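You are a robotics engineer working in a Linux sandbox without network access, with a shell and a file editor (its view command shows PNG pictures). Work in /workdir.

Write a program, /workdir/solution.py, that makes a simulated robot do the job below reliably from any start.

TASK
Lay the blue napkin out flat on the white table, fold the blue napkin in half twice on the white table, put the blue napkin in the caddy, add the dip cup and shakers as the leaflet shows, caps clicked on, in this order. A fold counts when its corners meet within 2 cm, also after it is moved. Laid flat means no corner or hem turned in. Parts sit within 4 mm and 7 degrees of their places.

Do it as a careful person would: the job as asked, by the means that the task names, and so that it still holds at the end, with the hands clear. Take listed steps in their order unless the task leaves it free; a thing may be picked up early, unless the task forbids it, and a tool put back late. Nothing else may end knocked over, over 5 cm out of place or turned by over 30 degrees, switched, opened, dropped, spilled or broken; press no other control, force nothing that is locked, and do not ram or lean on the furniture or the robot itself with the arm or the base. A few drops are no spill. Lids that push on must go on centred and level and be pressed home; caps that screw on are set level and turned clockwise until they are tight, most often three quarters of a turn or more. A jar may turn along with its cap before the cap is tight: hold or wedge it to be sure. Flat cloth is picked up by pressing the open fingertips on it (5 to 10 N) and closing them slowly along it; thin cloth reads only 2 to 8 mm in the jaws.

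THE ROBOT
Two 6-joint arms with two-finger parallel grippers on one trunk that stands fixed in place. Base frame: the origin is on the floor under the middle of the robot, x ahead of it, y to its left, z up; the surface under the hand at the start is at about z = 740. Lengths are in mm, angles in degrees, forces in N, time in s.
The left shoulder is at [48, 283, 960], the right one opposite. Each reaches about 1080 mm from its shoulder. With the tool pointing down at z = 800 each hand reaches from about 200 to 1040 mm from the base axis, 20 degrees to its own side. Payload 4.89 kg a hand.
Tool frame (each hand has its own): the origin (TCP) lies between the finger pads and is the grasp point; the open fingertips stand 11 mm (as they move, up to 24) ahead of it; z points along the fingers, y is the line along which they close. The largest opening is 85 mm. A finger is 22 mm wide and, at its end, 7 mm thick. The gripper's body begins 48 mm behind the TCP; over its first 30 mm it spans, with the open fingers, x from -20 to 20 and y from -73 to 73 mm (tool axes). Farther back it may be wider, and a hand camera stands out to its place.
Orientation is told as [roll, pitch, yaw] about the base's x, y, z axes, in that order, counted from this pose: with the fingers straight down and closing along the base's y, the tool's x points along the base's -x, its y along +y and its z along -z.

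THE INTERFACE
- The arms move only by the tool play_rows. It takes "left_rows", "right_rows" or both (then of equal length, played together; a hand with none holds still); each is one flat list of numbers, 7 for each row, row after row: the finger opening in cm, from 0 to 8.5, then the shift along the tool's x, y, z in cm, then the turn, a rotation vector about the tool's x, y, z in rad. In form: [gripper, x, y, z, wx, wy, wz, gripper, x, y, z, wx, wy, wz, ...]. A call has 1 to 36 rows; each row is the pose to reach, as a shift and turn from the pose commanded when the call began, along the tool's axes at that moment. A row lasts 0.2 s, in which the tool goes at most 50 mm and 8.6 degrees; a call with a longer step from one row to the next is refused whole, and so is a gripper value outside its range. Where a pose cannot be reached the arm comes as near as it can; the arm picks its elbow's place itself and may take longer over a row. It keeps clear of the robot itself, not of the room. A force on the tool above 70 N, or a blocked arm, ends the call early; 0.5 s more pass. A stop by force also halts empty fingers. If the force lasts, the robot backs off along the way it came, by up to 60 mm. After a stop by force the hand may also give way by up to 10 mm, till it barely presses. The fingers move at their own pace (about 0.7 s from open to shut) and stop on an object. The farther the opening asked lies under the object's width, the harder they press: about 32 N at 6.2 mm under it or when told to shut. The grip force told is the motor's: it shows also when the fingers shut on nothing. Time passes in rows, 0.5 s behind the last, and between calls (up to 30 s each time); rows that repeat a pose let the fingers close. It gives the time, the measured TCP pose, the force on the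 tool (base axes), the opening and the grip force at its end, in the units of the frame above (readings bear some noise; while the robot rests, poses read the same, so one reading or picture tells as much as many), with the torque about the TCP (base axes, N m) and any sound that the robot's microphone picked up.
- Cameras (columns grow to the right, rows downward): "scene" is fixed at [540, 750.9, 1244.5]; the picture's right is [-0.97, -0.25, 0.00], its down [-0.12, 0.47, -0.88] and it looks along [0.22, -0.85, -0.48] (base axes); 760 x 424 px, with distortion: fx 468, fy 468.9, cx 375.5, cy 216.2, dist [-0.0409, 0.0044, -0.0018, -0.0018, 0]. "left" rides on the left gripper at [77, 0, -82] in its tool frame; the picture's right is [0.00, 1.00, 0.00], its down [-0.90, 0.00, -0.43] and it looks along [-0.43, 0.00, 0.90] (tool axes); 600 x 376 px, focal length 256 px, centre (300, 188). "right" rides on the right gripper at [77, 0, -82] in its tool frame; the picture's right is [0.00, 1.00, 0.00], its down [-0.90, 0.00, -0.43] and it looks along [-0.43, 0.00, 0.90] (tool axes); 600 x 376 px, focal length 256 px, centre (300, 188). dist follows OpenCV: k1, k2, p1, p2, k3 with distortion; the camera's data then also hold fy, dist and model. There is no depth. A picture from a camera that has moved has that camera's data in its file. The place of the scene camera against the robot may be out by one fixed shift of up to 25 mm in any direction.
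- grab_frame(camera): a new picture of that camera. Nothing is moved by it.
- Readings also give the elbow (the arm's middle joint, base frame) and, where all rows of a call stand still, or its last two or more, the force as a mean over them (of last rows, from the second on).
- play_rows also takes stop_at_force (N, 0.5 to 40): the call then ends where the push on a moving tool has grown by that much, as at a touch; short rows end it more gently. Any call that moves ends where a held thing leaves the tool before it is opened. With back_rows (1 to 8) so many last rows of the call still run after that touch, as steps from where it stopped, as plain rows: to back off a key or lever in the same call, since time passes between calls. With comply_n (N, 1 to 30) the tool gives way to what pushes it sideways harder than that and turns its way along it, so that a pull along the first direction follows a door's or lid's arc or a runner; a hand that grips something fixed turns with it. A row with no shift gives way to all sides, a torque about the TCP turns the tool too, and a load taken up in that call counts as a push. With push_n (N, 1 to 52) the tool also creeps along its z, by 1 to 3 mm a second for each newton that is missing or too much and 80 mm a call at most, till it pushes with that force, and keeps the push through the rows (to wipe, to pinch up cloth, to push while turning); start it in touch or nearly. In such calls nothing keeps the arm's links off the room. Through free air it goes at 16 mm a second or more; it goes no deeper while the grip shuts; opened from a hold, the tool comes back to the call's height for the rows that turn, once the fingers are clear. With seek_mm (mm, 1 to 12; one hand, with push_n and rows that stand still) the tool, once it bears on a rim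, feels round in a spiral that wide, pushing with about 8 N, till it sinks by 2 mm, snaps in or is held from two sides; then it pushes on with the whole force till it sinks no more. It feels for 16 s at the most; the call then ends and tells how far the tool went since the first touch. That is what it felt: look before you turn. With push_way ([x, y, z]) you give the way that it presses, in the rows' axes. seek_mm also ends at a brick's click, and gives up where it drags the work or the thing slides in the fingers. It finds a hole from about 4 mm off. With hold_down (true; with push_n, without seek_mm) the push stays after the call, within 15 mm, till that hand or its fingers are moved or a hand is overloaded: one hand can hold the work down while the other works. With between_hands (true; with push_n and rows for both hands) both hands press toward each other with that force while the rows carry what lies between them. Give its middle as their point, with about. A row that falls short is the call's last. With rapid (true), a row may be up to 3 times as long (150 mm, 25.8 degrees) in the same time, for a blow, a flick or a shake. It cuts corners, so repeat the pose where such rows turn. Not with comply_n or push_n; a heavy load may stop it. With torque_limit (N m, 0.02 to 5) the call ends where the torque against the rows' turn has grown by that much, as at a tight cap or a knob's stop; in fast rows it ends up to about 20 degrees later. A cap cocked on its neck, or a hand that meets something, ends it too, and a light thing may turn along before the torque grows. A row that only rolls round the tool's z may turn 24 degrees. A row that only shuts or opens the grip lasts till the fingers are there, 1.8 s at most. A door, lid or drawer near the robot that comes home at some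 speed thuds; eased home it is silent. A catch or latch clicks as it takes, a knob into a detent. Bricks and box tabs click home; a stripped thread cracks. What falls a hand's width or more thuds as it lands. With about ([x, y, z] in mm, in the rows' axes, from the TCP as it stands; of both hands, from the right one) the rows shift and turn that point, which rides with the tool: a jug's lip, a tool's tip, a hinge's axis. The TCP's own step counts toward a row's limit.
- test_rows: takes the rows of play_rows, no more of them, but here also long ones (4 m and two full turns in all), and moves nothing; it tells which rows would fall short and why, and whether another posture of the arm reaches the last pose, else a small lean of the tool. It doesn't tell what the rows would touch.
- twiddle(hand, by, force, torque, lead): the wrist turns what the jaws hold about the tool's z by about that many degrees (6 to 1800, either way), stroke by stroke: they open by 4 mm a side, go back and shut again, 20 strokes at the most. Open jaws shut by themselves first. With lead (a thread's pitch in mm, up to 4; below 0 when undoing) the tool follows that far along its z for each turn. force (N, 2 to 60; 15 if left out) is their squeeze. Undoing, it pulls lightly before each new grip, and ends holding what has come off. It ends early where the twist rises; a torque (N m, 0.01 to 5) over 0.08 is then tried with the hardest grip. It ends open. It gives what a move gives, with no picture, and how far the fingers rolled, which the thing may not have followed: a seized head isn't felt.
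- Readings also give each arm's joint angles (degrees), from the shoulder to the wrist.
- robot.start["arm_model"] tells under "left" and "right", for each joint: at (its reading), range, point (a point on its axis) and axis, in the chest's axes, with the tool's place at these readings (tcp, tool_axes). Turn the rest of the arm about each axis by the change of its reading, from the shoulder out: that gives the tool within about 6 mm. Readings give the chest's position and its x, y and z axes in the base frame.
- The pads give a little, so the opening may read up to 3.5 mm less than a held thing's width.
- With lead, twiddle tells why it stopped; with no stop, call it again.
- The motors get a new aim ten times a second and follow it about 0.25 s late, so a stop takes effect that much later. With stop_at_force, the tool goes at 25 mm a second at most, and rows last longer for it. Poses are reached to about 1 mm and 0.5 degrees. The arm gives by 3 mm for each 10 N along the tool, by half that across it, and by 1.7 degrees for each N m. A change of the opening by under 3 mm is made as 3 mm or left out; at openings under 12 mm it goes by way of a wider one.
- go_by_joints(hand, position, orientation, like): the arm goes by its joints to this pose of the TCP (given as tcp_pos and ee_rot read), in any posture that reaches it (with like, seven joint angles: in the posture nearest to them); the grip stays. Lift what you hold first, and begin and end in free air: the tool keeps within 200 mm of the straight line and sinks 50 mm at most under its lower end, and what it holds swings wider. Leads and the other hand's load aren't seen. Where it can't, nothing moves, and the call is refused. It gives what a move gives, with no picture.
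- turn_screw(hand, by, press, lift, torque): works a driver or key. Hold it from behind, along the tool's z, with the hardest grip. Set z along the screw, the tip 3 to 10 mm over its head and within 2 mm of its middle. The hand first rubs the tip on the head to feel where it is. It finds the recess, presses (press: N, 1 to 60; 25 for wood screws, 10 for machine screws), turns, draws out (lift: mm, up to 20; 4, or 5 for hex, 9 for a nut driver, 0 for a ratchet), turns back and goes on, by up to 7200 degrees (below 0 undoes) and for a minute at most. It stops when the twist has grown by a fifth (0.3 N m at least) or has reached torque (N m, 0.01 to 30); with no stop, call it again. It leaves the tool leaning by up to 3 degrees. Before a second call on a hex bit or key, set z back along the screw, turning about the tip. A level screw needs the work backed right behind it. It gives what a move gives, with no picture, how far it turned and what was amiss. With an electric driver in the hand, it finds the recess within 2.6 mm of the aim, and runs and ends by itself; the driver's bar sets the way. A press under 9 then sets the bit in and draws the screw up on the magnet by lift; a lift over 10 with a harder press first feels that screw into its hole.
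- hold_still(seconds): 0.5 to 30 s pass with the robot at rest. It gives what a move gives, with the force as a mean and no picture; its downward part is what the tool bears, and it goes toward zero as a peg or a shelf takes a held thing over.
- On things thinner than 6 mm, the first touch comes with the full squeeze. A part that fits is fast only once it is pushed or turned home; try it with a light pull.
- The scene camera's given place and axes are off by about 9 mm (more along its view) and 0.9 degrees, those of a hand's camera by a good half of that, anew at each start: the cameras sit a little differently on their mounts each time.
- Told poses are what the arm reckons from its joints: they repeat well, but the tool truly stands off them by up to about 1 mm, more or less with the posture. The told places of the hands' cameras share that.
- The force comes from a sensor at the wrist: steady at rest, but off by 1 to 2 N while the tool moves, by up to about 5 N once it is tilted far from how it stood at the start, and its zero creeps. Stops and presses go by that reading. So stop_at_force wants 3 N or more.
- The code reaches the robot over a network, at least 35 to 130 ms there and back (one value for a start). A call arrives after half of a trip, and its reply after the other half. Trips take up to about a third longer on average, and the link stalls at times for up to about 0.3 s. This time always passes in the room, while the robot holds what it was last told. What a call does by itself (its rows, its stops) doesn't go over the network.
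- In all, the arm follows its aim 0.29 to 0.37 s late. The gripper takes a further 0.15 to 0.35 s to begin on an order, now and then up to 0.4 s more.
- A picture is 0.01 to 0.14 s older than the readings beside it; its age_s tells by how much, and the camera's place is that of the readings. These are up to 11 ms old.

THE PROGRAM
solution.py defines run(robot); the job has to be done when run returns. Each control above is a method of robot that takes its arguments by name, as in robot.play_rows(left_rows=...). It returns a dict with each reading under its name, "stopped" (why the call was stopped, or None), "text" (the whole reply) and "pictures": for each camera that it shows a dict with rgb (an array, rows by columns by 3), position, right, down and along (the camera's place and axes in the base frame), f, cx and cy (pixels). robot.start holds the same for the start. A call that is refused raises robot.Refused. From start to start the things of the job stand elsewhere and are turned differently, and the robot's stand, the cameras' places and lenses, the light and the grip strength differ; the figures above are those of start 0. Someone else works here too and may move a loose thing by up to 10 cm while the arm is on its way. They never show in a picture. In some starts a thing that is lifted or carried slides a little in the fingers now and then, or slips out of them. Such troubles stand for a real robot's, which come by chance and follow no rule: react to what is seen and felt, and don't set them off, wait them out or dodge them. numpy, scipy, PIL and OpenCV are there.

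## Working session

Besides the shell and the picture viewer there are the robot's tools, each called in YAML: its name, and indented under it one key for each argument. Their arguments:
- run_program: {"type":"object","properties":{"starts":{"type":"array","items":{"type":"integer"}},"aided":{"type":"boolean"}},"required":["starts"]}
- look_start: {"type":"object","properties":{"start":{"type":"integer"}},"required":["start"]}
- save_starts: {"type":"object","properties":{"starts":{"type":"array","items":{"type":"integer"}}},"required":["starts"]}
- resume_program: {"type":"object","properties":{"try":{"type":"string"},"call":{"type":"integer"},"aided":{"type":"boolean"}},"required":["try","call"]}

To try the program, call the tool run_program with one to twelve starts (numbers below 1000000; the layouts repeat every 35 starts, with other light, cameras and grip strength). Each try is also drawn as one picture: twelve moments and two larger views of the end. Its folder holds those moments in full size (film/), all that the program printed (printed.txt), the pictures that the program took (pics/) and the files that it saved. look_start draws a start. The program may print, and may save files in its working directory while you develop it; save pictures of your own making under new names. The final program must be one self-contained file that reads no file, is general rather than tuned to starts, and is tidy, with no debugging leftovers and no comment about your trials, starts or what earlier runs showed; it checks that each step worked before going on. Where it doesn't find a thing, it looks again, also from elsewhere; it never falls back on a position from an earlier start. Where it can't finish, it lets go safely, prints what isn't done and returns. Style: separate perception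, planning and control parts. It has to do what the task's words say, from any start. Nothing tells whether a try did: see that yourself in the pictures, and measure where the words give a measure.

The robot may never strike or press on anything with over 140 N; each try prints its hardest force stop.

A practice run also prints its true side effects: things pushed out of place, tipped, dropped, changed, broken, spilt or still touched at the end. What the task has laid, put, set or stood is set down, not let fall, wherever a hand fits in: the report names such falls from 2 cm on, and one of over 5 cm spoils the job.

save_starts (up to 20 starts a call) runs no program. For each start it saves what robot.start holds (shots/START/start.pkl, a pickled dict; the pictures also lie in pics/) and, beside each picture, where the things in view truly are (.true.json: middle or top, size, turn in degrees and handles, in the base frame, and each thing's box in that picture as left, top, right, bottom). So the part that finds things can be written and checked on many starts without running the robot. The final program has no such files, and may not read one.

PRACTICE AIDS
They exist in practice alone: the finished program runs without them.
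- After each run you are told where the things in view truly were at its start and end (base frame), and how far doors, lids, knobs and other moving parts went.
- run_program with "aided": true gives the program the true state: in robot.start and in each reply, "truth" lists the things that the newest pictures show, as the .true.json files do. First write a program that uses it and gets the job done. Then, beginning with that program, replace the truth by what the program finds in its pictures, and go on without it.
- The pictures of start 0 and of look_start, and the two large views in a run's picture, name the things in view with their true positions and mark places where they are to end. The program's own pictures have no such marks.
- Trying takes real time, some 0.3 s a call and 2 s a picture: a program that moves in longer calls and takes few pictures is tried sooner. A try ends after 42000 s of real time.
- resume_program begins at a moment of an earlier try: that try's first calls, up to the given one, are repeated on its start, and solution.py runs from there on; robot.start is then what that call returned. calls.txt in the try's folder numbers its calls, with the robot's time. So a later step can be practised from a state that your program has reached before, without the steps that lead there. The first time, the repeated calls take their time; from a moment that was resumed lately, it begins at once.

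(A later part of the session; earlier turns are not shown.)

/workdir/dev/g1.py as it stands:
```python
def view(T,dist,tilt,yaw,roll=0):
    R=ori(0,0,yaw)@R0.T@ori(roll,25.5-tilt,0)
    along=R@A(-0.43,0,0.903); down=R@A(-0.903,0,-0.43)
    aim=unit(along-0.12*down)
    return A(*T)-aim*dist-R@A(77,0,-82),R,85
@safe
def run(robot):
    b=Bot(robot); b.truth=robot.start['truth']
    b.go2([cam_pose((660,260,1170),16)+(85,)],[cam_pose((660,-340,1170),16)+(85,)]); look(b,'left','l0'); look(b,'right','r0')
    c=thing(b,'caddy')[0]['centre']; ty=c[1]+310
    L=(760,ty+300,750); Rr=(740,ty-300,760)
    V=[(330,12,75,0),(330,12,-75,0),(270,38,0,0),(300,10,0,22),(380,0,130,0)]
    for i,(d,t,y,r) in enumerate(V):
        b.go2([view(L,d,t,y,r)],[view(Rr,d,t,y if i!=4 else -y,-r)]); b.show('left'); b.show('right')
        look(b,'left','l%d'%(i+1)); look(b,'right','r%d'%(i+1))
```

run_program:
  starts: [100,101,102,103,104,105,106,107,108,109,110,111]
  aided: true

```text
start 100: the program ran to its end; ended at 1420 s after 607 calls; force stops 1, the hardest at 272 N; side effects: taster napkin is still touched; picture: runs/056_start100/film.png
truly, at the start (base frame, mm): blue napkin middle [856.0, 215.0, 757.0], its own corners [[769.0, 270.0, 741.0], [764.0, 172.0, 749.0], [953.0, 227.0, 741.0], [931.0, 311.0, 741.0]], 23% lying open; white table top [820.0, -55.0, 740.0], turned 0.0 degrees; caddy top [657.0, -365.0, 745.0], turned -90.0 degrees; salt shaker middle [676.0, 42.0, 775.0], turned -88.0 degrees; pepper shaker middle [656.0, 410.0, 775.0], turned -115.0 degrees; dip cup middle [564.0, 221.0, 762.0], turned 8.0 degrees; shaker cap middle [714.0, 309.0, 748.0], turned 143.0 degrees; shaker cap middle [612.0, 140.0, 748.0], turned 12.0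 degrees; caddy middle [689.0, -365.0, 754.0], turned -90.0 degrees; caddy leaflet middle [975.0, -102.0, 873.0], turned -82.0 degrees
truly, at the end (base frame, mm): blue napkin middle [431.0, -417.0, 899.0], its own corners [[439.0, -417.0, 722.0], [371.0, -398.0, 933.0], [385.0, -374.0, 939.0], [457.0, -396.0, 746.0]], 9% lying open; white table top [820.0, -55.0, 740.0], turned 0.0 degrees; caddy top [657.0, -365.0, 745.0], turned -90.0 degrees; salt shaker middle [561.0, 414.0, 775.0], turned -88.0 degrees; pepper shaker middle [656.0, 410.0, 775.0], turned -115.0 degrees; dip cup middle [561.0, 318.0, 762.0], turned 8.0 degrees; shaker cap middle [714.0, 309.0, 748.0], turned 143.0 degrees; shaker cap middle [802.0, 354.0, 748.0], turned 12.0 degrees; caddy middle [689.0, -365.0, 754.0], turned -90.0 degrees

start 101: the program ran to its end; ended at 595 s after 276 calls; force stops 1, the hardest at 230 N; side effects: taster napkin is still touched; picture: runs/056_start101/film.png
truly, at the start (base frame, mm): blue napkin middle [849.0, 117.0, 756.0], its own corners [[755.0, 172.0, 741.0], [761.0, 80.0, 756.0], [922.0, 51.0, 741.0], [872.0, 218.0, 741.0]], 26% lying open; white table top [820.0, -155.0, 740.0], turned 0.0 degrees; caddy top [657.0, -465.0, 745.0], turned -90.0 degrees; salt shaker middle [695.0, 255.0, 775.0], turned -107.0 degrees; pepper shaker middle [687.0, 183.0, 775.0], turned 160.0 degrees; dip cup middle [695.0, -22.0, 762.0], turned -18.0 degrees; shaker cap middle [574.0, 228.0, 748.0], turned 27.0 degrees; shaker cap middle [640.0, 91.0, 748.0], turned -9.0 degrees; caddy middle [689.0, -465.0, 754.0], turned -90.0 degrees
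truly, at the end (base frame, mm): blue napkin middle [434.0, -416.0, 901.0], its own corners [[383.0, -399.0, 933.0], [455.0, -376.0, 761.0], [400.0, -360.0, 744.0], [393.0, -428.0, 930.0]], 9% lying open; white table top [820.0, -155.0, 740.0], turned 0.0 degrees; caddy top [657.0, -465.0, 745.0], turned -90.0 degrees; salt shaker middle [695.0, 255.0, 775.0], turned -107.0 degrees; pepper shaker middle [687.0, 183.0, 775.0], turned 160.0 degrees; dip cup middle [621.0, 326.0, 762.0], turned -19.0 degrees; shaker cap middle [574.0, 228.0, 748.0], turned 27.0 degrees; shaker cap middle [800.0, 253.0, 748.0], turned -10.0 degrees; caddy middle [689.0, -465.0, 754.0], turned -90.0 degrees

start 102: the program ran to its end; ended at 2047 s after 862 calls; force stops 0; side effects: none; picture: runs/056_start102/film.png
truly, at the start (base frame, mm): blue napkin middle [845.0, 236.0, 759.0], its own corners [[761.0, 290.0, 741.0], [733.0, 201.0, 750.0], [912.0, 183.0, 741.0], [893.0, 331.0, 741.0]], 24% lying open; white table top [820.0, -55.0, 740.0], turned 0.0 degrees; caddy top [657.0, -365.0, 745.0], turned -90.0 degrees; salt shaker middle [575.0, 215.0, 775.0], turned -52.0 degrees; pepper shaker middle [559.0, 335.0, 775.0], turned -168.0 degrees; dip cup middle [604.0, 139.0, 762.0], turned 154.0 degrees; shaker cap middle [692.0, 187.0, 748.0], turned -78.0 degrees; shaker cap middle [638.0, 431.0, 748.0], turned -155.0 degrees; caddy middle [689.0, -365.0, 754.0], turned -90.0 degrees; caddy leaflet middle [963.0, -95.0, 873.0], turned -86.0 degrees
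truly, at the end (base frame, mm): blue napkin middle [659.0, -365.0, 748.0], its own corners [[564.0, -302.0, 747.0], [605.0, -293.0, 748.0], [593.0, -276.0, 746.0], [583.0, -295.0, 763.0]], 27% lying open; white table top [820.0, -55.0, 740.0], turned 0.0 degrees; caddy top [657.0, -365.0, 745.0], turned -90.0 degrees; salt shaker middle [659.0, 316.0, 775.0], turned -51.0 degrees; pepper shaker middle [559.0, 335.0, 775.0], turned -168.0 degrees; dip cup middle [839.0, 378.0, 762.0], turned 154.0 degrees; shaker cap middle [742.0, 377.0, 748.0], turned -78.0 degrees; shaker cap middle [638.0, 431.0, 748.0], turned -155.0 degrees; caddy middle [689.0, -365.0, 754.0], turned -90.0 degrees; caddy leaflet middle [963.0, -95.0, 873.0], turned -86.0 degrees

start 103: the program ran to its end; ended at 1706 s after 718 calls; force stops 1, the hardest at 129 N; side effects: taster napkin is still touched; picture: runs/056_start103/film.png
truly, at the start (base frame, mm): blue napkin middle [853.0, 256.0, 759.0], its own corners [[758.0, 303.0, 741.0], [763.0, 209.0, 747.0], [891.0, 307.0, 773.0], [908.0, 357.0, 741.0]], 19% lying open; white table top [820.0, -55.0, 740.0], turned 0.0 degrees; caddy top [657.0, -365.0, 745.0], turned -90.0 degrees; salt shaker middle [569.0, 280.0, 775.0], turned 154.0 degrees; pepper shaker middle [745.0, 329.0, 775.0], turned -38.0 degrees; dip cup middle [653.0, 452.0, 762.0], turned 21.0 degrees; shaker cap middle [561.0, 101.0, 748.0], turned 101.0 degrees; shaker cap middle [666.0, 188.0, 748.0], turned 103.0 degrees; caddy middle [689.0, -365.0, 754.0], turned -90.0 degrees; caddy leaflet middle [987.0, -107.0, 873.0], turned -87.0 degrees
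truly, at the end (base frame, mm): blue napkin middle [428.0, -476.0, 861.0], its own corners [[392.0, -493.0, 840.0], [399.0, -475.0, 895.0], [474.0, -444.0, 712.0], [415.0, -431.0, 698.0]], 10% lying open; white table top [820.0, -55.0, 740.0], turned 0.0 degrees; caddy top [657.0, -365.0, 745.0], turned -90.0 degrees; salt shaker middle [571.0, 319.0, 775.0], turned 154.0 degrees; pepper shaker middle [745.0, 329.0, 775.0], turned -38.0 degrees; dip cup middle [653.0, 452.0, 762.0], turned 21.0 degrees; shaker cap middle [560.0, 426.0, 748.0], turned 100.0 degrees; shaker cap middle [824.0, 390.0, 748.0], turned 102.0 degrees; caddy middle [689.0, -365.0, 754.0], turned -90.0 degrees

start 104: the program ran to its end; ended at 2029 s after 885 calls; force stops 0; side effects: none; picture: runs/056_start104/film.png
truly, at the start (base frame, mm): blue napkin middle [846.0, 382.0, 759.0], its own corners [[720.0, 398.0, 741.0], [763.0, 318.0, 766.0], [948.0, 364.0, 741.0], [846.0, 492.0, 741.0]], 29% lying open; white table top [820.0, 45.0, 740.0], turned 0.0 degrees; caddy top [657.0, -265.0, 745.0], turned -90.0 degrees; salt shaker middle [564.0, 271.0, 775.0], turned -88.0 degrees; pepper shaker middle [557.0, 454.0, 775.0], turned -64.0 degrees; dip cup middle [651.0, 345.0, 762.0], turned -50.0 degrees; shaker cap middle [693.0, 542.0, 748.0], turned 9.0 degrees; shaker cap middle [747.0, 413.0, 748.0], turned -114.0 degrees; caddy middle [689.0, -265.0, 754.0], turned -90.0 degrees; caddy leaflet middle [983.0, -90.0, 873.0], turned -80.0 degrees
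truly, at the end (base frame, mm): blue napkin middle [656.0, -270.0, 749.0], its own corners [[590.0, -358.0, 746.0], [596.0, -362.0, 761.0], [603.0, -366.0, 758.0], [556.0, -318.0, 754.0]], 29% lying open; white table top [820.0, 45.0, 740.0], turned 0.0 degrees; caddy top [657.0, -265.0, 745.0], turned -90.0 degrees; salt shaker middle [596.0, 549.0, 775.0], turned -88.0 degrees; pepper shaker middle [557.0, 454.0, 775.0], turned -64.0 degrees; dip cup middle [646.0, 417.0, 762.0], turned -51.0 degrees; shaker cap middle [693.0, 542.0, 748.0], turned 9.0 degrees; shaker cap middle [738.0, 424.0, 748.0], turned -122.0 degrees; caddy middle [689.0, -265.0, 754.0], turned -90.0 degrees; caddy leaflet middle [984.0, -90.0, 873.0], turned -80.0 degrees

start 105: the program ran to its end; ended at 944 s after 411 calls; force stops 1, the hardest at 239 N; side effects: taster napkin is still touched; picture: runs/056_start105/film.png
truly, at the start (base frame, mm): blue napkin middle [830.0, 210.0, 758.0], its own corners [[736.0, 257.0, 741.0], [730.0, 156.0, 755.0], [926.0, 158.0, 741.0], [888.0, 310.0, 741.0]], 26% lying open; white table top [820.0, -55.0, 740.0], turned 0.0 degrees; caddy top [657.0, -365.0, 745.0], turned -90.0 degrees; salt shaker middle [685.0, 131.0, 775.0], turned -175.0 degrees; pepper shaker middle [832.0, 334.0, 775.0], turned -172.0 degrees; dip cup middle [674.0, 42.0, 762.0], turned -76.0 degrees; shaker cap middle [569.0, 213.0, 748.0], turned 74.0 degrees; shaker cap middle [610.0, 312.0, 748.0], turned -175.0 degrees; caddy middle [689.0, -365.0, 754.0], turned -90.0 degrees; caddy leaflet middle [988.0, -125.0, 873.0], turned -98.0 degrees
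truly, at the end (base frame, mm): blue napkin middle [433.0, -442.0, 849.0], its own corners [[380.0, -381.0, 1017.0], [446.0, -367.0, 766.0], [439.0, -521.0, 649.0], [405.0, -426.0, 773.0]], 10% lying open; white table top [820.0, -55.0, 740.0], turned 0.0 degrees; caddy top [657.0, -365.0, 745.0], turned -90.0 degrees; salt shaker middle [705.0, 342.0, 775.0], turned -175.0 degrees; pepper shaker middle [832.0, 334.0, 775.0], turned -172.0 degrees; dip cup middle [656.0, 425.0, 762.0], turned -76.0 degrees; shaker cap middle [547.0, 389.0, 748.0], turned 75.0 degrees; shaker cap middle [610.0, 312.0, 748.0], turned -175.0 degrees; caddy middle [689.0, -365.0, 754.0], turned -90.0 degrees

start 106: the program ran to its end; ended at 1433 s after 619 calls; force stops 1, the hardest at 230 N; side effects: taster napkin is still touched; picture: runs/056_start106/film.png
truly, at the start (base frame, mm): blue napkin middle [853.0, 216.0, 759.0], its own corners [[776.0, 277.0, 741.0], [765.0, 182.0, 750.0], [962.0, 191.0, 740.0], [926.0, 299.0, 741.0]], 26% lying open; white table top [820.0, -55.0, 740.0], turned 0.0 degrees; caddy top [657.0, -365.0, 745.0], turned -90.0 degrees; salt shaker middle [682.0, 108.0, 775.0], turned 131.0 degrees; pepper shaker middle [728.0, 316.0, 775.0], turned 37.0 degrees; dip cup middle [650.0, 433.0, 762.0], turned -139.0 degrees; shaker cap middle [815.0, 425.0, 748.0], turned 132.0 degrees; shaker cap middle [568.0, 144.0, 748.0], turned 160.0 degrees; caddy middle [689.0, -365.0, 754.0], turned -90.0 degrees
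truly, at the end (base frame, mm): blue napkin middle [433.0, -463.0, 880.0], its own corners [[402.0, -435.0, 725.0], [479.0, -424.0, 725.0], [388.0, -471.0, 912.0], [415.0, -458.0, 908.0]], 10% lying open; white table top [820.0, -55.0, 740.0], turned 0.0 degrees; caddy top [657.0, -365.0, 745.0], turned -90.0 degrees; salt shaker middle [545.0, 413.0, 775.0], turned 139.0 degrees; pepper shaker middle [728.0, 316.0, 775.0], turned 37.0 degrees; dip cup middle [650.0, 433.0, 762.0], turned -139.0 degrees; shaker cap middle [815.0, 425.0, 748.0], turned 132.0 degrees; shaker cap middle [572.0, 318.0, 748.0], turned 161.0 degrees; caddy middle [689.0, -365.0, 754.0], turned -90.0 degrees

start 107: the program ran to its end; ended at 891 s after 396 calls; force stops 1, the hardest at 246 N; side effects: taster napkin is still touched; picture: runs/056_start107/film.png
truly, at the start (base frame, mm): blue napkin middle [868.0, 221.0, 757.0], its own corners [[763.0, 277.0, 741.0], [793.0, 165.0, 759.0], [965.0, 184.0, 741.0], [921.0, 322.0, 741.0]], 23% lying open; white table top [820.0, -55.0, 740.0], turned 0.0 degrees; caddy top [657.0, -365.0, 745.0], turned -90.0 degrees; salt shaker middle [717.0, 418.0, 775.0], turned -77.0 degrees; pepper shaker middle [587.0, 121.0, 775.0], turned 119.0 degrees; dip cup middle [563.0, 305.0, 762.0], turned -79.0 degrees; shaker cap middle [681.0, 334.0, 748.0], turned 22.0 degrees; shaker cap middle [766.0, 302.0, 748.0], turned 172.0 degrees; caddy middle [689.0, -365.0, 754.0], turned -90.0 degrees; caddy leaflet middle [962.0, -108.0, 873.0], turned -90.0 degrees
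truly, at the end (base frame, mm): blue napkin middle [432.0, -433.0, 873.0], its own corners [[386.0, -486.0, 821.0], [504.0, -399.0, 747.0], [393.0, -407.0, 745.0], [413.0, -407.0, 950.0]], 12% lying open; white table top [820.0, -55.0, 740.0], turned 0.0 degrees; caddy top [657.0, -365.0, 745.0], turned -90.0 degrees; salt shaker middle [717.0, 418.0, 775.0], turned -77.0 degrees; pepper shaker middle [586.0, 401.0, 775.0], turned 119.0 degrees; dip cup middle [563.0, 305.0, 762.0], turned -79.0 degrees; shaker cap middle [681.0, 334.0, 748.0], turned 22.0 degrees; shaker cap middle [766.0, 302.0, 748.0], turned 172.0 degrees; caddy middle [689.0, -365.0, 754.0], turned -90.0 degrees

start 108: the program ran to its end; ended at 863 s after 385 calls; force stops 0; side effects: taster napkin is still touched; picture: runs/056_start108/film.png
truly, at the start (base frame, mm): blue napkin middle [796.0, 136.0, 757.0], its own corners [[706.0, 178.0, 741.0], [705.0, 79.0, 752.0], [851.0, 62.0, 741.0], [832.0, 231.0, 741.0]], 25% lying open; white table top [820.0, -105.0, 740.0], turned 0.0 degrees; caddy top [657.0, -415.0, 745.0], turned -90.0 degrees; salt shaker middle [846.0, 278.0, 775.0], turned 5.0 degrees; pepper shaker middle [553.0, 413.0, 775.0], turned 178.0 degrees; dip cup middle [670.0, 398.0, 762.0], turned -56.0 degrees; shaker cap middle [578.0, 220.0, 748.0], turned -108.0 degrees; shaker cap middle [607.0, 93.0, 748.0], turned 56.0 degrees
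truly, at the end (base frame, mm): blue napkin middle [438.0, -442.0, 857.0], its own corners [[391.0, -394.0, 1007.0], [423.0, -390.0, 775.0], [384.0, -454.0, 652.0], [406.0, -450.0, 776.0]], 10% lying open; white table top [820.0, -105.0, 740.0], turned 0.0 degrees; salt shaker middle [846.0, 278.0, 775.0], turned 5.0 degrees; pepper shaker middle [553.0, 413.0, 775.0], turned 178.0 degrees; dip cup middle [670.0, 398.0, 762.0], turned -56.0 degrees; shaker cap middle [577.0, 268.0, 748.0], turned -108.0 degrees; shaker cap middle [673.0, 269.0, 748.0], turned 63.0 degrees; caddy middle [689.0, -415.0, 754.0], turned -90.0 degrees

start 109: the program ran to its end; ended at 1060 s after 437 calls; force stops 1, the hardest at 241 N; side effects: taster napkin is still touched; picture: runs/056_start109/film.png
truly, at the start (base frame, mm): blue napkin middle [769.0, 245.0, 760.0], its own corners [[667.0, 291.0, 741.0], [673.0, 195.0, 748.0], [815.0, 308.0, 775.0], [853.0, 332.0, 741.0]], 21% lying open; white table top [820.0, -55.0, 740.0], turned 0.0 degrees; caddy top [657.0, -365.0, 745.0], turned -90.0 degrees; salt shaker middle [583.0, 75.0, 775.0], turned 165.0 degrees; pepper shaker middle [588.0, 328.0, 775.0], turned 148.0 degrees; dip cup middle [655.0, 320.0, 762.0], turned -180.0 degrees; shaker cap middle [732.0, 464.0, 748.0], turned -46.0 degrees; shaker cap middle [730.0, 302.0, 748.0], turned 9.0 degrees; caddy middle [689.0, -365.0, 754.0], turned -90.0 degrees; caddy leaflet middle [997.0, -128.0, 873.0], turned -90.0 degrees
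truly, at the end (base frame, mm): blue napkin middle [431.0, -435.0, 935.0], its own corners [[423.0, -351.0, 754.0], [379.0, -405.0, 1004.0], [381.0, -394.0, 1004.0], [393.0, -402.0, 1029.0]], 11% lying open; white table top [820.0, -55.0, 740.0], turned 0.0 degrees; caddy top [660.0, -365.0, 745.0], turned -90.0 degrees; salt shaker middle [645.0, 413.0, 775.0], turned 164.0 degrees; pepper shaker middle [588.0, 328.0, 775.0], turned 148.0 degrees; dip cup middle [655.0, 320.0, 762.0], turned -180.0 degrees; shaker cap middle [732.0, 464.0, 748.0], turned -46.0 degrees; shaker cap middle [730.0, 302.0, 748.0], turned 9.0 degrees; caddy middle [692.0, -365.0, 754.0], turned -90.0 degrees

start 110: the program ran to its end; ended at 1256 s after 536 calls; force stops 0; side effects: none; picture: runs/056_start110/film.png
truly, at the start (base frame, mm): blue napkin middle [845.0, 195.0, 759.0], its own corners [[778.0, 222.0, 741.0], [757.0, 139.0, 755.0], [910.0, 252.0, 776.0], [819.0, 252.0, 741.0]], 20% lying open; white table top [820.0, -105.0, 740.0], turned 0.0 degrees; caddy top [657.0, -415.0, 745.0], turned -90.0 degrees; salt shaker middle [585.0, 295.0, 775.0], turned 124.0 degrees; pepper shaker middle [657.0, 178.0, 775.0], turned 159.0 degrees; dip cup middle [568.0, 129.0, 762.0], turned 31.0 degrees; shaker cap middle [746.0, 319.0, 748.0], turned 68.0 degrees; shaker cap middle [668.0, 301.0, 748.0], turned -167.0 degrees; caddy leaflet middle [954.0, -236.0, 873.0], turned -93.0 degrees; caddy middle [689.0, -415.0, 754.0], turned -90.0 degrees
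truly, at the end (base frame, mm): blue napkin middle [660.0, -412.0, 748.0], its own corners [[600.0, -319.0, 746.0], [582.0, -339.0, 746.0], [566.0, -345.0, 746.0], [599.0, -323.0, 747.0]], 27% lying open; white table top [820.0, -105.0, 740.0], turned 0.0 degrees; caddy top [657.0, -415.0, 745.0], turned -90.0 degrees; salt shaker middle [585.0, 295.0, 775.0], turned 124.0 degrees; pepper shaker middle [633.0, 388.0, 775.0], turned 159.0 degrees; dip cup middle [550.0, 437.0, 762.0], turned 31.0 degrees; shaker cap middle [746.0, 319.0, 748.0], turned 68.0 degrees; shaker cap middle [668.0, 301.0, 748.0], turned -167.0 degrees; caddy middle [689.0, -415.0, 754.0], turned -90.0 degrees; caddy leaflet middle [954.0, -236.0, 873.0], turned -93.0 degrees

start 111: the program ran to its end; ended at 1148 s after 514 calls; force stops 1, the hardest at 132 N; side effects: taster napkin on the floor; picture: runs/056_start111/film.png
truly, at the start (base frame, mm): blue napkin middle [883.0, 245.0, 757.0], its own corners [[799.0, 280.0, 741.0], [804.0, 189.0, 755.0], [992.0, 223.0, 741.0], [925.0, 349.0, 741.0]], 23% lying open; white table top [820.0, -55.0, 740.0], turned 0.0 degrees; caddy top [657.0, -365.0, 745.0], turned -90.0 degrees; salt shaker middle [640.0, 305.0, 775.0], turned 58.0 degrees; pepper shaker middle [625.0, 385.0, 775.0], turned 33.0 degrees; dip cup middle [728.0, 316.0, 762.0], turned 123.0 degrees; shaker cap middle [590.0, 135.0, 748.0], turned -1.0 degrees; shaker cap middle [760.0, 431.0, 748.0], turned -66.0 degrees; caddy middle [689.0, -365.0, 754.0], turned -90.0 degrees
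truly, at the end (base frame, mm): blue napkin middle [511.0, -437.0, 10.0], its own corners [[565.0, -457.0, 1.0], [618.0, -300.0, 2.0], [339.0, -439.0, 4.0], [363.0, -441.0, 1.0]], 40% lying open; white table top [820.0, -55.0, 740.0], turned 0.0 degrees; caddy top [657.0, -365.0, 745.0], turned -90.0 degrees; salt shaker middle [640.0, 305.0, 775.0], turned 58.0 degrees; pepper shaker middle [625.0, 385.0, 775.0], turned 33.0 degrees; dip cup middle [728.0, 316.0, 762.0], turned 123.0 degrees; shaker cap middle [547.0, 330.0, 748.0], turned -1.0 degrees; shaker cap middle [760.0, 431.0, 748.0], turned -66.0 degrees; caddy middle [689.0, -365.0, 754.0], turned -90.0 degrees
```

```bash
cd /workdir; python3 dev/cyc.py 056; for s in 100 101 103 105 108 109 111; do echo "== $s"; grep -n -B4 -A2 -m1 -E "note:.*(force|overload)" runs/056_start$s/log.txt | cut -c1-200 | sed 's/sides.*cover/cover/; s/array//g; s/TRUE open.*//'; done
```

```text
56_100.0 12 0 22 t322 F1<14>(  3, -5)(  7, -8) 168x341 |F2<23>( 12,  7)( 12,  3)( -9, -3) 166x170 |U<24> 167x172 |T<17>(-14, -2)(-11, -1)(-14,  4) 168x170 2.4 2.4 2.9 2.9 / 3.1 3.1 2.9 2.4 
56_100.1 12 0 22 / 14 tries were not enough for the napkin folded in the caddy
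56_100.2 12 0 14 / 4 tries were not enough for the napkin folded in the caddy
56_101.0 20 6 22 t192 F1<11>(  5,  3)(  6, -9) 168x339 |F2<13>( -3, -3)( -8,-10)( -7, -1) 166x170 |U<13> 167x170 |T<14>(-11,  5)( -9,  8)( -6, -1) 165x172 5.2 2.9 7.6 3.2 / 5.6 4.9 3.2 3.2 
56_101.1 20 6 14 / the napkin lies out of the hands' reach
56_101.2 20 0 22 / the napkin lies out of the hands' reach
56_102.0 20 0 14 t159 F1<10>(  1,  5)(  8, -6) 166x341 |F2<49>(  9, -4)(  6, -2)(-32,-30) 189x177 |U<49> 190x176 |T<55>( 11, -2)(  0, -0)(-29, 35) 185x183 2.3 2.3 2.7 2.7 / 8.7 8.7 2.3 2.7 
56_102.1 20 6 14 t307 F1<27>(  7, 20)(-23, 13) 176x346 |F2<46>( 41, 20)(  6,  7)( 21, 15) 178x170 |U<48> 180x174 |T<30>( 24,-12)( -3, -1)( 10, -9) 174x170 1.9 1.5 2.7 2.7 / 2.7 2.7 2.7 2.3 
56_102.2 20 0 14 t916 F1<25>(  2,  5)( 21, 13) 168x336 |F2<30>( 12, -4)(-14,-19)( 13,-20) 172x171 |U<30> 174x171 |T<42>(-10, 19)(-29, 26)( 12, 17) 178x179 4.2 4.2 3.0 3.0 / 2.7 4.2 2.3 2.3 
56_103.0 20 6 22 t354 F1<17>( -0,  7)( -3, -6) 169x337 |F2<18>(  1,  4)( -5,  6)( -8, -2) 168x168 |U<19> 167x169 |T<17>( -9,  3)(-16, -2)(  0,  4) 169x167 4.0 3.7 3.1 3.1 / 3.1 3.1 2.8 2.8 
56_103.1 20 6 14 / 14 tries were not enough for the napkin folded in the caddy
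56_103.2 12 0 14 / 14 tries were not enough for the napkin folded in the caddy
56_104.0 20 0 22 t561 F1<13>(  2, -7)(  8,-10) 168x340 |F2<28>(  9,  1)(  4, -5)(-16,-10) 173x169 |U<27> 175x170 |T<21>(  3, -5)(  1,  0)(-12,  8) 172x172 2.3 2.3 2.9 2.9 / 2.9 2.9 3.6 2.9 
56_104.1 12 0 22 t348 F1<14>(  5, -6)( 10, -7) 165x342 |F2<25>( 11,  6)( 10,  2)( -9, -9) 168x165 |U<25> 170x169 |T<16>( -1,  1)( -3,  3)(-10, 10) 176x165 4.3 4.0 2.9 2.9 / 3.2 3.2 3.6 4.3 
56_104.2 20 6 14 t385 F1<15>( -1,  4)( 10, -6) 166x339 |F2<64> |U<62> |T<67> 3.6 4.0 2.9 2.3 / 2.9 2.9 2.9 3.6 
56_105.0 20 0 14 t216 F1< 8>(  1, -1)(  3, -8) 168x340 |F2< 5>( -1, -1)( -3, -3)( -5,  1) 169x166 |U< 5> 168x166 |T< 9>( -5,  5)( -5,  5)( -5,  1) 168x167 4.0 3.6 7.2 3.2 / 5.2 4.8 2.4 2.8 
56_105.1 12 0 22 / the napkin lies out of the hands' reach
56_105.2 20 6 22 / the napkin lies out of the hands' reach
56_106.0 20 6 22 t151 F1<12>(  7,  1)(  1,-10) 167x340 |F2<31>(  4,  6)(-10, -7)(-23,-10) 177x168 |U<31> 177x170 |T<24>( -1, -6)(-10,  8)(-15, 13) 177x171 2.8 2.8 2.8 2.8 / 3.2 2.8 3.2 2.8 
56_106.1 20 6 14 / 14 tries were not enough for the napkin folded in the caddy
56_106.2 12 0 14 / 14 tries were not enough for the napkin folded in the caddy
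56_107.0 12 0 22 t350 F1< 7>(  1,  3)(  3,  3) 169x338 |F2<24>( 11, -5)( -9,-17)(  3, -5) 169x171 |U<24> 174x170 |T<23>( -2,  7)(-17, 14)(  3,  4) 178x169 4.0 3.6 2.8 3.2 / 3.2 4.4 4.4 4.4 
56_107.1 20 0 14 / the napkin lies out of the hands' reach
56_107.2 12 0 22 / the napkin lies out of the hands' reach
56_108.0 20 0 22 t154 F1< 9>(  6, -1)(  4, -8) 167x342 |F2<11>(  2, -0)(  3, -3)( -6,  4) 163x170 |U<11> 166x172 |T<13>(-12, -1)(  1, -2)(-12, -0) 165x167 1.6 1.6 3.2 3.2 / 14.4 12.1 12.1 2.9 
56_108.1 20 6 14 t170 F1<25>( -8,-10)(  2,-21) 167x343 |F2<27>(-19,-11)(-16,-10)(-18,  5) 167x177 |U<26> 169x176 |T<35>(-32, 13)(-24, 10)(-23,  1) 172x174 2.3 2.3 7.6 3.2 / 4.3 4.9 4.9 4.3 
56_108.2 20 0 22 / the napkin lies out of the hands' reach
56_109.0 12 0 22 t167 F1<16>(-11, -6)(  6,-14) 166x341 |F2<28>(  7,  2)(  5,  1)(-20, -4) 176x165 |U<29> 177x165 3.6 1.6 2.8 2.8 / stopped in row 12 (left hand): the held thing left the tool;
56_109.1 20 0 14 t356 F1<21>(-20, -4)(  2, -8) 168x340 |F2<24>(  5,-20)(  0,  1)(-14, -5) 174x167 |U<24> 174x169 |T<28>( -9, 26)(-24, 10)(-23, 13) 179x171 10.4 8.8 2.8 3.2 / 8.4 3.2 8.4 8.8 
56_109.2 20 0 14 / the napkin lies out of the hands' reach
56_110.0 12 0 14 t167 F1<12>(  2, -4)( 10, -6) 168x341 |F2<33>(  8,  7)(  9,  3)(-18,-13) 174x167 |U<34> 178x171 |T<20>(-15,  4)(-15,  7)(-18,  9) 168x167 4.0 3.6 3.2 3.2 / 8.5 3.2 2.9 2.9 
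56_110.1 20 0 14 t267 F1< 7>(  2, -1)(  4, -5) 170x338 |F2<11>( 10, -0)(  1, -5)( -1, -0) 168x165 |U<14> 168x165 |T<39>(-34, 19)(-13,  8)( -5,  2) 174x173 5.6 2.3 2.9 2.9 / 3.6 3.6 2.9 2.9 
56_110.2 12 0 14 t184 F1< 9>(  3,  9)(  5,  2) 165x337 |F2<40>( 11, -5)(-20,-29)(  0, -5) 179x172 |U<41> 182x173 |T<43>(-18, 20)(-34, 26)( -1,  4) 181x180 4.8 2.3 2.9 2.9 / 3.2 2.9 3.2 2.9 
56_111.0 20 0 14 t290 F1<10>(  7,  4)(  5,  6) 168x341 |F2<22>( 16, -0)( -4, -8)(  3, -3) 168x163 |U<22> 168x167 |T<11>(  6, -3)( -5, -2)(  2,  3) 166x165 3.5 2.4 2.9 2.9 / 9.2 9.2 2.9 2.9 
56_111.1 20 0 14 t181 F1<16>( 10, -8)(  3,-10) 165x340 |F2<32>(  6, 14)(  9,  8)(-20, -5) 174x173 |U<33> 175x174 |T<20>(-14, -4)(  1, -5)(-16,  6) 168x170 4.4 4.0 7.9 3.5 / 3.3 2.9 2.9 2.9 
56_111.2 20 0 14 / the napkin was not found on the table
== 100
60-[609 c273 1576s] shut ('left', 3.1) ('right', 2.9)
61-[623 c277 1664s] lay_in_tray
62-[639 c286 1674s] napkin [ 656.1 -359. ] size [168.4 170.2] ang -7 cover 0.243 
63-[644 c290 1677s] napkin [ 655.5 -358.5] size [167.8 174.2] ang -7 cover 0.249 
64:[660 c298 1689s]    note: play_rows stopped in row 5 (right hand): the force on the tool passed its limit at 272 N (the readings are from after the stop); the commanded pose is now the measured one
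65-[674 c299 1786s] shut ('right', 1.9)
66-[675 c300 1792s] pinch ('right', ([ 614.8, -398.8]), 0, 1.9)
== 101
50-[517 c238 1143s] shut ('left', 5.6) ('right', 3.2)
51-[530 c242 1231s] lay_in_tray
52-[545 c251 1241s] napkin [ 662.6 -464. ] size [165. 172.] ang 0 cover 0.234 
53-[550 c255 1245s] napkin [ 662.1 -465. ] size [166. 180.] ang 0 cover 0.241 
54:[563 c261 1257s]    note: play_rows stopped in row 5 (right hand): the force on the tool passed its limit at 230 N (the readings are from after the stop); the commanded pose is now the measured one
55-[567 c262 1283s] shut ('right', 6.5)
56-[568 c263 1288s] pinch ('right', ([ 621.6, -505.1]), 0, 5.9)
== 103
67-[657 c290 1500s] shut ('left', 3.1) ('right', 2.8)
68-[671 c294 1588s] lay_in_tray
69-[685 c303 1598s] napkin [ 658.6 -359.6] size [169.7 167.5] ang -5 cover 0.241 
70-[690 c307 1601s] napkin [ 657.3 -359.7] size [166.3 173.4] ang -5 cover 0.244 
71:[703 c314 1610s]    note: play_rows stopped in row 3 (right hand): the force on the tool passed its limit at 129 N (the readings are from after the stop); the commanded pose is now the measured one
72-[711 c315 1650s] shut ('right', 6.8)
73-[712 c316 1655s] pinch ('right', ([ 617.2, -400.1]), 0, 6.8)
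== 105
51-[518 c228 1234s] shut ('left', 5.2) ('right', 2.4)
52-[531 c232 1318s] lay_in_tray
53-[546 c241 1327s] napkin [ 659.4 -365.3] size [168.7 167. ] ang 1 cover 0.240 
54-[551 c245 1330s] napkin [ 658.3 -366.3] size [168.1 173. ] ang 0 cover 0.246 
55:[562 c251 1339s]    note: play_rows stopped in row 4 (right hand): the force on the tool passed its limit at 239 N (the readings are from after the stop); the commanded pose is now the measured one
56-[566 c252 1358s] shut ('right', 2.0)
57-[567 c253 1362s] pinch ('right', ([ 618.2, -335.7]), 0, 2.0)
== 108
== 109
94-[987 c404 2438s] shut ('left', 8.4) ('right', 8.4)
95-[1000 c408 2500s] lay_in_tray
96-[1015 c417 2511s] napkin [ 653.8 -371. ] size [179.5 171.7] ang 3 cover 0.252 
97-[1020 c421 2515s] napkin [ 652.4 -370.2] size [176.7 179.6] ang 4 cover 0.259 
98:[1033 c427 2529s]    note: play_rows stopped in row 5 (right hand): the force on the tool passed its limit at 241 N (the readings are from after the stop); the commanded pose is now the measured on
99-[1041 c428 2616s] shut ('right', 9.2)
100-[1042 c429 2628s] pinch ('right', ([ 605.4, -331.3]), 0, 8.8)
== 111
56-[537 c240 1274s] shut ('left', 9.2) ('right', 2.9)
57-[550 c244 1356s] lay_in_tray
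58-[565 c253 1366s] napkin [ 662.1 -361.4] size [166.9 165.8] ang -5 cover 0.232 
59-[570 c257 1370s] napkin [ 660.7 -361.3] size [164.1 173.5] ang -4 cover 0.239 
60:[586 c266 1382s]    note: play_rows stopped in row 3 (right hand): the force on the tool passed its limit at 132 N (the readings are from after the stop); the commanded pose is now the measured one
61-[600 c269 1442s] shut ('right', 2.0)
62-[601 c270 1446s] pinch ('right', ([ 622.3, -391.9]), 0, 2.0)
```

```bash
cd /workdir && ls runs | sed 's/_start.*//' | uniq -c | tr '\n' ' '; echo; wc -l dev/e?.py dev/f?.py dev/f1?.py dev/g1.py dev/h1.py dev/i?.py dev/j?.py | tr '\n' ' '; echo; cat dev/f2.py | head -50; grep -n "^29[5-9]\|^ *29[5-9]" runs/056_start100/calls.txt | cut -c1-400
```

```text
      1 002       1 004       1 005       4 006      12 007       6 008       6 009       8 010       1 011       1 012       1 013       1 014       1 015       1 016       1 017       1 018       1 019       1 020       1 021       1 022      12 023       1 024       8 025       9 026       1 027       1 028       1 029       1 030       9 031       1 032      12 033       1 034       6 035       1 036      12 037      12 038       1 039       1 040       1 041       1 042       1 043       1 044       1 045       1 046       1 047       1 048       1 049      12 050       1 051       1 052       1 053       1 054       1 055      12 056 
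   11 dev/e1.py    16 dev/e2.py    14 dev/e3.py    16 dev/e4.py    35 dev/e5.py    35 dev/e6.py    68 dev/e7.py    10 dev/ed.py    21 dev/f1.py    25 dev/f2.py    14 dev/f3.py    15 dev/f4.py    19 dev/f5.py    28 dev/f6.py    26 dev/f7.py    17 dev/f8.py    12 dev/f9.py    21 dev/fs.py    22 dev/f10.py    15 dev/f11.py    28 dev/f12.py    15 dev/g1.py    33 dev/h1.py    25 dev/i1.py     3 dev/i2.py    17 dev/i3.py    20 dev/i4.py    21 dev/j1.py    22 dev/j2.py    16 dev/j3.py    17 dev/j4.py    30 dev/j5.py    28 dev/j6.py    12 dev/j7.py     7 dev/j8.py    22 dev/j9.py   756 total 
@safe
def run(robot):
    b=Bot(robot); b.truth=robot.start['truth']; tr(b,'start')
    K=KK(b)[:,:2]; i=np.argsort(K[:,0])
    nl,nr=sorted(K[i[:2]],key=lambda p:-p[1]); fl,fr=sorted(K[i[2:]],key=lambda p:-p[1])
    u=unit(nl-nr); n=A(u[1],-u[0])
    Rl,Rr=ori(0,0,yaw_for(n,-90)),ori(0,0,yaw_for(n,90))
    pl,pr=nl+163*n-14*u,nr+163*n+14*u
    pinch(b,{'left':(pl,Rl),'right':(pr,Rr)},w=40,nclose=8); tr(b,'pinched')
    look(b,'left','a_l'); look(b,'right','a_r')
    def arc(p,R):
        return [((*(p+n*s),z),R) for s,z in [(0,800),(0,950),(-110,950),(-60,900),(40,810),(90,785),(120,772)]]
    b.go2(arc(pl,Rl)[:3],arc(pr,Rr)[:3],step=30); tr(b,'hang'); look(b,'scene','b_s')
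    b.go2(arc(pl,Rl)[3:],arc(pr,Rr)[3:],step=30); tr(b,'laid'); b.show('left'); b.show('right')
    pl,pr=b.pos('left'),b.pos('right')
    b.go2([(None,None,40)]*2+[(pl+A(0,0,80),)],[(None,None,40)]*2+[(pr+A(0,0,80),)]); tr(b,'up')
    look(b,'left','c_l'); look(b,'right','c_r')
    K=KK(b)[:,:2]; c=K.mean(0)+n*80
    b.go2([((600,300,950),ori(),85)],[cam_pose((c[0]-40,c[1],1000),15)+(85,)]); look(b,'right','d_r')
    R=ori(0,0,yaw_for(u,0))
    pinch(b,{'right':(c,R)},w=44,nclose=8); tr(b,'pinched'); look(b,'right','e_r')
    b.go('right',*[((*(c+u*s),z),R) for s,z in [(0,800),(0,950),(110,950)]],step=30); tr(b,'hang'); look(b,'scene','f_s')
    b.go('right',*[((*(c+u*s),z),R) for s,z in [(60,900),(-40,810),(-90,785),(-120,774)]],step=30); tr(b,'laid'); look(b,'right','g_r')
    p=b.pos('right')
    b.go('right',(None,None,40),(None,None,40),(p+A(0,0,80),),cam_pose((c[0]-40,c[1]-40,950),15)+(85,)); look(b,'right','h_r')
295:295 654.9 s play_rows
296:296 656.6 s play_rows
297:297 658.3 s play_rows
298:298 660.1 s play_rows
299:299 674.4 s play_rows
```

```bash
cd /workdir && ls runs/056_start101 | head -40; ls runs/056_start101/pics | tail -8; ls runs/056_start101/film; cat runs/056_start101/printed.txt | tail -5; sed -n 255,264p runs/056_start101/calls.txt | cut -c1-300
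```

```text
calls.txt
cycles.jsonl
film
film.png
log.txt
n_186.pkl
n_201.pkl
n_219.pkl
n_234.pkl
n_251.pkl
nap_023.jpg
nap_028.jpg
nap_055.jpg
nap_095.jpg
nap_112.jpg
nap_123.jpg
nap_138.jpg
nap_154.jpg
nap_165.jpg
nap_175.jpg
nap_185.jpg
nap_200.jpg
nap_219.jpg
nap_233.jpg
nap_251.jpg
nap_255.jpg
nap_270.jpg
nap_275.jpg
pics
printed.txt
solution.py
313_right.json
313_right.png
315_right.json
315_right.png
319_right.json
319_right.png
321_right.json
321_right.png
00_0s.png
01_28s.png
02_58s.png
03_84s.png
04_110s.png
05_143s.png
06_190s.png
07_240s.png
08_300s.png
09_375s.png
10_496s.png
11_595s.png
255 550.8 s grab_frame
256 554.2 s play_rows
257 556.7 s play_rows
258 558.0 s play_rows
259 559.9 s play_rows
260 561.6 s play_rows
261 563.7 s play_rows
262 567.8 s play_rows
263 568.8 s play_rows
264 574.5 s play_rows
```

```bash
cd /workdir && for f in f1 f3 f4 f5 f8 f9; do echo "#### $f"; cat dev/$f.py | cut -c1-230; done; cat dev/j3.py | cut -c1-230
```

```text
#### f1
@safe
def run(robot):
    b=Bot(robot); 
    if 'left_tcp_pos' not in robot.start: pass
    b.truth=robot.start['truth']; tr(b,'start')
    K=np.array(nap(b)['own_corners'])[:,:2]; i=np.argsort(K[:,0])
    nl,nr=sorted(K[i[:2]],key=lambda p:-p[1]); fl,fr=sorted(K[i[2:]],key=lambda p:-p[1])
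    u=unit(nl-nr); n=A(u[1],-u[0])
    Rl,Rr=ori(0,0,yaw_for(n,-90)),ori(0,0,yaw_for(n,90))
    pl,pr=nl+12*n-14*u,nr+12*n+14*u
    pinch(b,{'left':(pl,Rl),'right':(pr,Rr)}); tr(b,'pinched')
    look(b,'left','a_l'); look(b,'right','a_r')
    ql,qr=pl+n*(333-12-30),pr+n*(333-12-30)
    def arc(p,q,R):
        return [((*(p+(q-p)*s),z),R) for s,z in [(0.03,790),(0.15,850),(0.35,895),(0.5,905),(0.65,890),(0.85,835),(0.97,790),(1,772)]]
    b.go2(arc(pl,ql,Rl),arc(pr,qr,Rr),step=30); tr(b,'over'); b.show('left'); b.show('right')
    look(b,'left','b_l'); look(b,'right','b_r'); look(b,'scene','b_s')
    b.go2([(None,None,50)]*2,[(None,None,50)]*2); tr(b,'open')
    look(b,'left','c_l'); look(b,'right','c_r')
    b.go2([((*(ql+n*20),850),Rl,85)],[((*(qr+n*20),850),Rr,85)]); tr(b,'up')
    look(b,'left','d_l'); look(b,'right','d_r'); look(b,'scene','d_s')
#### f3
@safe
def run(robot):
    b=Bot(robot); b.truth=robot.start['truth']; tr(b,'start')
    K=KK(b)[:,:2]; kr=(K[0]+K[3])/2; kl=(K[1]+K[2])/2
    u=unit(kl-kr); n=A(u[1],-u[0])
    R=ori(0,0,yaw_for(u,0))
    e=kr+n*83
    epinch(b,{'right':(e,u,R)}); tr(b,'pinched'); look(b,'right','e_r')
    p=b.pos('right')[:2]; q=kl+n*83-u*28
    way=[((*(p+(q-p)*s),z),R) for s,z in [(0.03,790),(0.15,850),(0.35,895),(0.5,905),(0.65,890),(0.85,835),(0.97,790),(1,775)]]
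    b.go('right',*way[:4],step=30); tr(b,'top'); look(b,'right','f_r'); look(b,'left','f_l')
    b.go('right',*way[4:],step=30); tr(b,'laid'); look(b,'right','g_r')
    p=b.pos('right')
    b.go('right',(None,None,60),(None,None,60),(p+A(0,0,80),),cam_pose((700,60,950),15)+(85,)); look(b,'right','h_r'); tr(b,'end')
#### f4
@safe
def run(robot):
    b=Bot(robot); b.truth=robot.start['truth']; tr(b,'start')
    K=KK(b)[:,:2]; kr=(K[0]+K[3])/2; kl=(K[1]+K[2])/2
    u=unit(kl-kr); n=A(u[1],-u[0])
    dg=unit(u+n)
    R=ori(0,0,yaw_for(u-n,45))
    pinch(b,{'right':(kr+dg*20,R)},w=76,nclose=10,z0=768,F=6); tr(b,'pinched'); look(b,'right','a_r')
    p=b.pos('right'); b.go('right',(p+A(0,0,45),)); tr(b,'lifted'); b.show('right'); look(b,'right','b_r')
    b.go('right',(p+A(0,0,4),),(None,None,60),(None,None,60),(p+A(0,0,100),)); tr(b,'released'); look(b,'right','c_r')
    b.go('right',((600,-350,950),ori()))
    R=ori(0,0,yaw_for(u,0)); R=Rot.from_rotvec(A(*n,0)*np.radians(-4)).as_matrix()@R; log(R[:,2],-u)
    epinch(b,{'left':(kl+n*16,-u,R)},F=10,w=40,deep=32); tr(b,'pinched'); look(b,'left','a_l')
    p=b.pos('left'); b.go('left',(p+A(0,0,45),)); tr(b,'lifted'); b.show('left'); look(b,'left','b_l')
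    b.go('left',(p+A(0,0,4),),(None,None,60),(None,None,60),(p+A(0,0,100),)); tr(b,'released'); look(b,'left','c_l')
#### f5
def frame(b):
    K=KK(b)[:,:2]; kr=K[3]; kl=K[2]
    u=unit(kl-kr); n=A(u[1],-u[0]); return kr,kl,u,n
def trial(b,h,tag):
    tr(b,tag+' pinched')
    p=b.pos(h); b.go(h,(p+A(0,0,40),)); tr(b,'lifted'); b.show(h); look(b,h,tag+'_1')
    b.go(h,(p+A(0,0,4),),(None,None,60),(None,None,60),(p+A(0,0,100),)); tr(b,'released'); look(b,h,tag+'_2')
@safe
def run(robot):
    b=Bot(robot); b.truth=robot.start['truth']; tr(b,'start')
    kr,kl,u,n=frame(b)
    R=ori(0,0,yaw_for(u,0)); R=Rot.from_rotvec(A(*n,0)*np.radians(4)).as_matrix()@R; log(R[:,2],u)
    epinch(b,{'right':(kr+n*18,u,R)},F=10,w=44,deep=32); trial(b,'right','a')
    b.go('right',((600,-350,950),ori()))
    kr,kl,u,n=frame(b)
    R=ori(0,0,yaw_for(u,0))
    pinch(b,{'left':((kl+kr)/2+n*10,R)},F=20,w=44,nclose=12); trial(b,'left','b')
    kr,kl,u,n=frame(b)
    epinch(b,{'left':(kl+n*18,-u,R)},F=20,w=44,deep=32,share=0); trial(b,'left','c')
#### f8
def wipe(b,h,p,q,R,F,g=0):
    b.go(h,((*p,830),R,g),((*p,772),R,g))
    rows=[]; d=R.T@A(*(q-p),0)/10; n=max(1,int(np.linalg.norm(q-p)/8))
    for i in range(4): rows+=[g/10,0.002*(i%2),0,0,0,0,0]
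    for i in range(1,n+1): rows+=[g/10,*(d*i/n),0,0,0]
    b.upd(b.r.play_rows(**{h+'_rows':[float(x) for x in rows]},push_n=F)); b.show(h); tr(b,'pressed')
    b.go(h,(b.pos(h)+A(0,0,60),)); tr(b,'up')
@safe
def run(robot):
    b=Bot(robot); b.truth=robot.start['truth']; tr(b,'start')
    K=KK(b)[:,:2]; nr,nl,fl,fr=K
    u=unit(nl-nr); n=A(u[1],-u[0]); R=ori(0,0,yaw_for(n,90))
    b.go2([((560,300,900),ori())],[((780,-160,830),R,85)]); look(b,'right','a0')
    wipe(b,'right',fr+u*10-n*40,fr+u*10+n*0,R,5); b.go('right',((780,-160,830),R,85)); look(b,'right','a1')
    R=ori(0,0,yaw_for(n,-90))
    b.go2([((800,130,830),R,85)],[((600,-300,900),ori())]); look(b,'left','b0')
    wipe(b,'left',fl-u*8-n*12,fl-u*8-n*12,R,15); b.go('left',((800,130,830),R,85)); look(b,'left','b1')
#### f9
def frame(b):
    K=KK(b)[:,:2]; kr=K[0]; kl=K[1]
    u=unit(kl-kr); n=A(u[1],-u[0]); return kr,kl,u,n
def trial(b,h,tag):
    tr(b,tag+' pinched'); look(b,h,tag+'_0')
    p=b.pos(h); b.go(h,(p+A(0,0,40),)); tr(b,'lifted'); b.show(h); look(b,h,tag+'_1')
    b.go(h,(p+A(0,0,4),),(None,None,50),(None,None,50),(p+A(0,0,100),)); tr(b,'released'); look(b,h,tag+'_2')
@safe
def run(robot):
    b=Bot(robot); b.truth=robot.start['truth']; tr(b,'start')
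    kr,kl,u,n=frame(b); R=ori(0,0,yaw_for(u,0))
    spinch(b,{'right':((kl+kr)/2-n*4,R,n*14)}); trial(b,'right','a')
def shot(job,name,cams):
    for c in cams:
        p=job.arms.robot.grab_frame(camera=c)['pictures'][c]; cv2.imwrite('x_%s_%s.jpg'%(name,c),p['rgb'][:,:,::-1])
    log(name,[job.arms.width(h) for h in HANDS],_nt())
def custom(robot):
    job=resumed(robot); s=job.scene; c=job.cloth; arms=job.arms
    n=s.see_napkin(744); far=crease_hand(s.table); near=OTHER[far]
    V.update(PAR); P=plan_second_fold(n,far)
    c.pinch(P,V['force']); shot(job,'1',[near])
    for k,z in enumerate((800,830,880,945)):
        arms.move({h:[arms.pose(h).but(z=z)] for h in P}); shot(job,str(k+2),[near])
    yaws=c.lift_and_square(945,945); shot(job,'6',[near])
    depth=210; way = [(-44, 945, 0), (-54, 850, 0), (-4, 810, 0), (76, 795, 0), (depth - 40, 780, 0.8), (depth, 772, 1)]
    c.sweep([(s.table.spot(x), z, 0,0) for x, z, share in way],norm(c.span()) + 1, yaws, step=35); shot(job,'7',[near])
    c.let_go(HANDS,32); s.see_napkin(746)
    f=sorted(x for x in _os.listdir('.') if x.startswith('nap_'))[-1]; cv2.imwrite('x_z.jpg',cv2.imread(f)[64:440])
```

```bash
cd /workdir && cat dev/off.py | head -60; python3 dev/fs.py 056 F2 100.0 101.0 103.0 104.0 104.1 105.0 106.0 107.0 109.0 110.0 111.0 111.1
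```

```text
# offline helpers: load a run's pictures
import pickle,glob,time,json,re,os,sys
exec(''.join(open(f).read() for f in sorted(glob.glob('/workdir/src/[a-e]_*.py'))))
np.set_printoptions(precision=1,suppress=True,linewidth=220)
class S: pass
def grabs(d): return [int(l.split()[0]) for l in open(d+'/calls.txt') if 'grab_frame' in l]
def mounts(d):
    l=[l for l in open(d+'/log.txt') if 'calibrate' in l][0]
    m={h:np.array(eval(re.search(r"'%s': array\((\[.*?\])"%h,l).group(1))) for h in HANDS}
    c=eval(re.search(r"middle=array\((\[.*?\])",l).group(1))
    return m,Caddy(vec(*c),0),Table(504,c[1]+930,c[1]+358)
def load(d,call,m):
    F=sorted((f for f in glob.glob(d+'/pics/*.png') if '/000_' not in f),key=lambda f:int(os.path.basename(f).split('_')[0])); f=F[grabs(d).index(call)]
    p=json.load(open(f[:-4]+'.json')); p['rgb']=cv2.imread(f)[:,:,::-1]; h='left' if 'left' in f else 'right'
    return View(h,p,m[h])
def scene_at(d,call,z=742,n=2):
    m,c,t=mounts(d); G=grabs(d); i=G.index(call); V=[load(d,k,m) for k in G[i-n+1:i+1]]
    s=S(); s.table=t; s.caddy=c; s.parts=[]; y=V[0].position[1]; s.views=V
    s.area=Area((496,y-420),(1044,y+420)); s.napkin=find_napkin(V,s.area,z); return s
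def picture(s,z=742):
    P,W=map(np.array,zip(*(v.from_above(s.area,z) for v in s.views)))
    return np.take_along_axis(P,W.argmax(0)[None,:,:,None],0)[0].clip(0,255).astype(np.uint8)[:,:,::-1].copy()
def px(s,p): return tuple(int(v) for v in (p-s.area.low)[::-1])
def crop(s,im,text,w=480,h=400):
    c=int(np.clip(s.napkin.middle[1]-s.area.low[1]-w/2,0,im.shape[1]-w)); im=im[:h,c:c+w][::-1,::-1].copy()
    cv2.putText(im,text,(4,20),0,0.7,(0,0,255),2); return im
def sheet(ims,cols,sc,out='dev/a.jpg'):
    ims=[cv2.resize(i,None,fx=sc,fy=sc,interpolation=cv2.INTER_AREA) for i in ims]
    while len(ims)%cols: ims.append(ims[0]*0)
    cv2.imwrite(out,np.vstack([np.hstack(ims[i:i+cols]) for i in range(0,len(ims),cols)]),[1,88])
def draw_pinch(s,im,pose,col=(0,0,255)):
    c=left_of(heading(pose.yaw)); a=heading(pose.yaw)
    for g in(-1,1): cv2.line(im,px(s,pose.xy+g*c*(pose.opening/2+3)-11*a),px(s,pose.xy+g*c*(pose.opening/2+3)+11*a),col,5)
```

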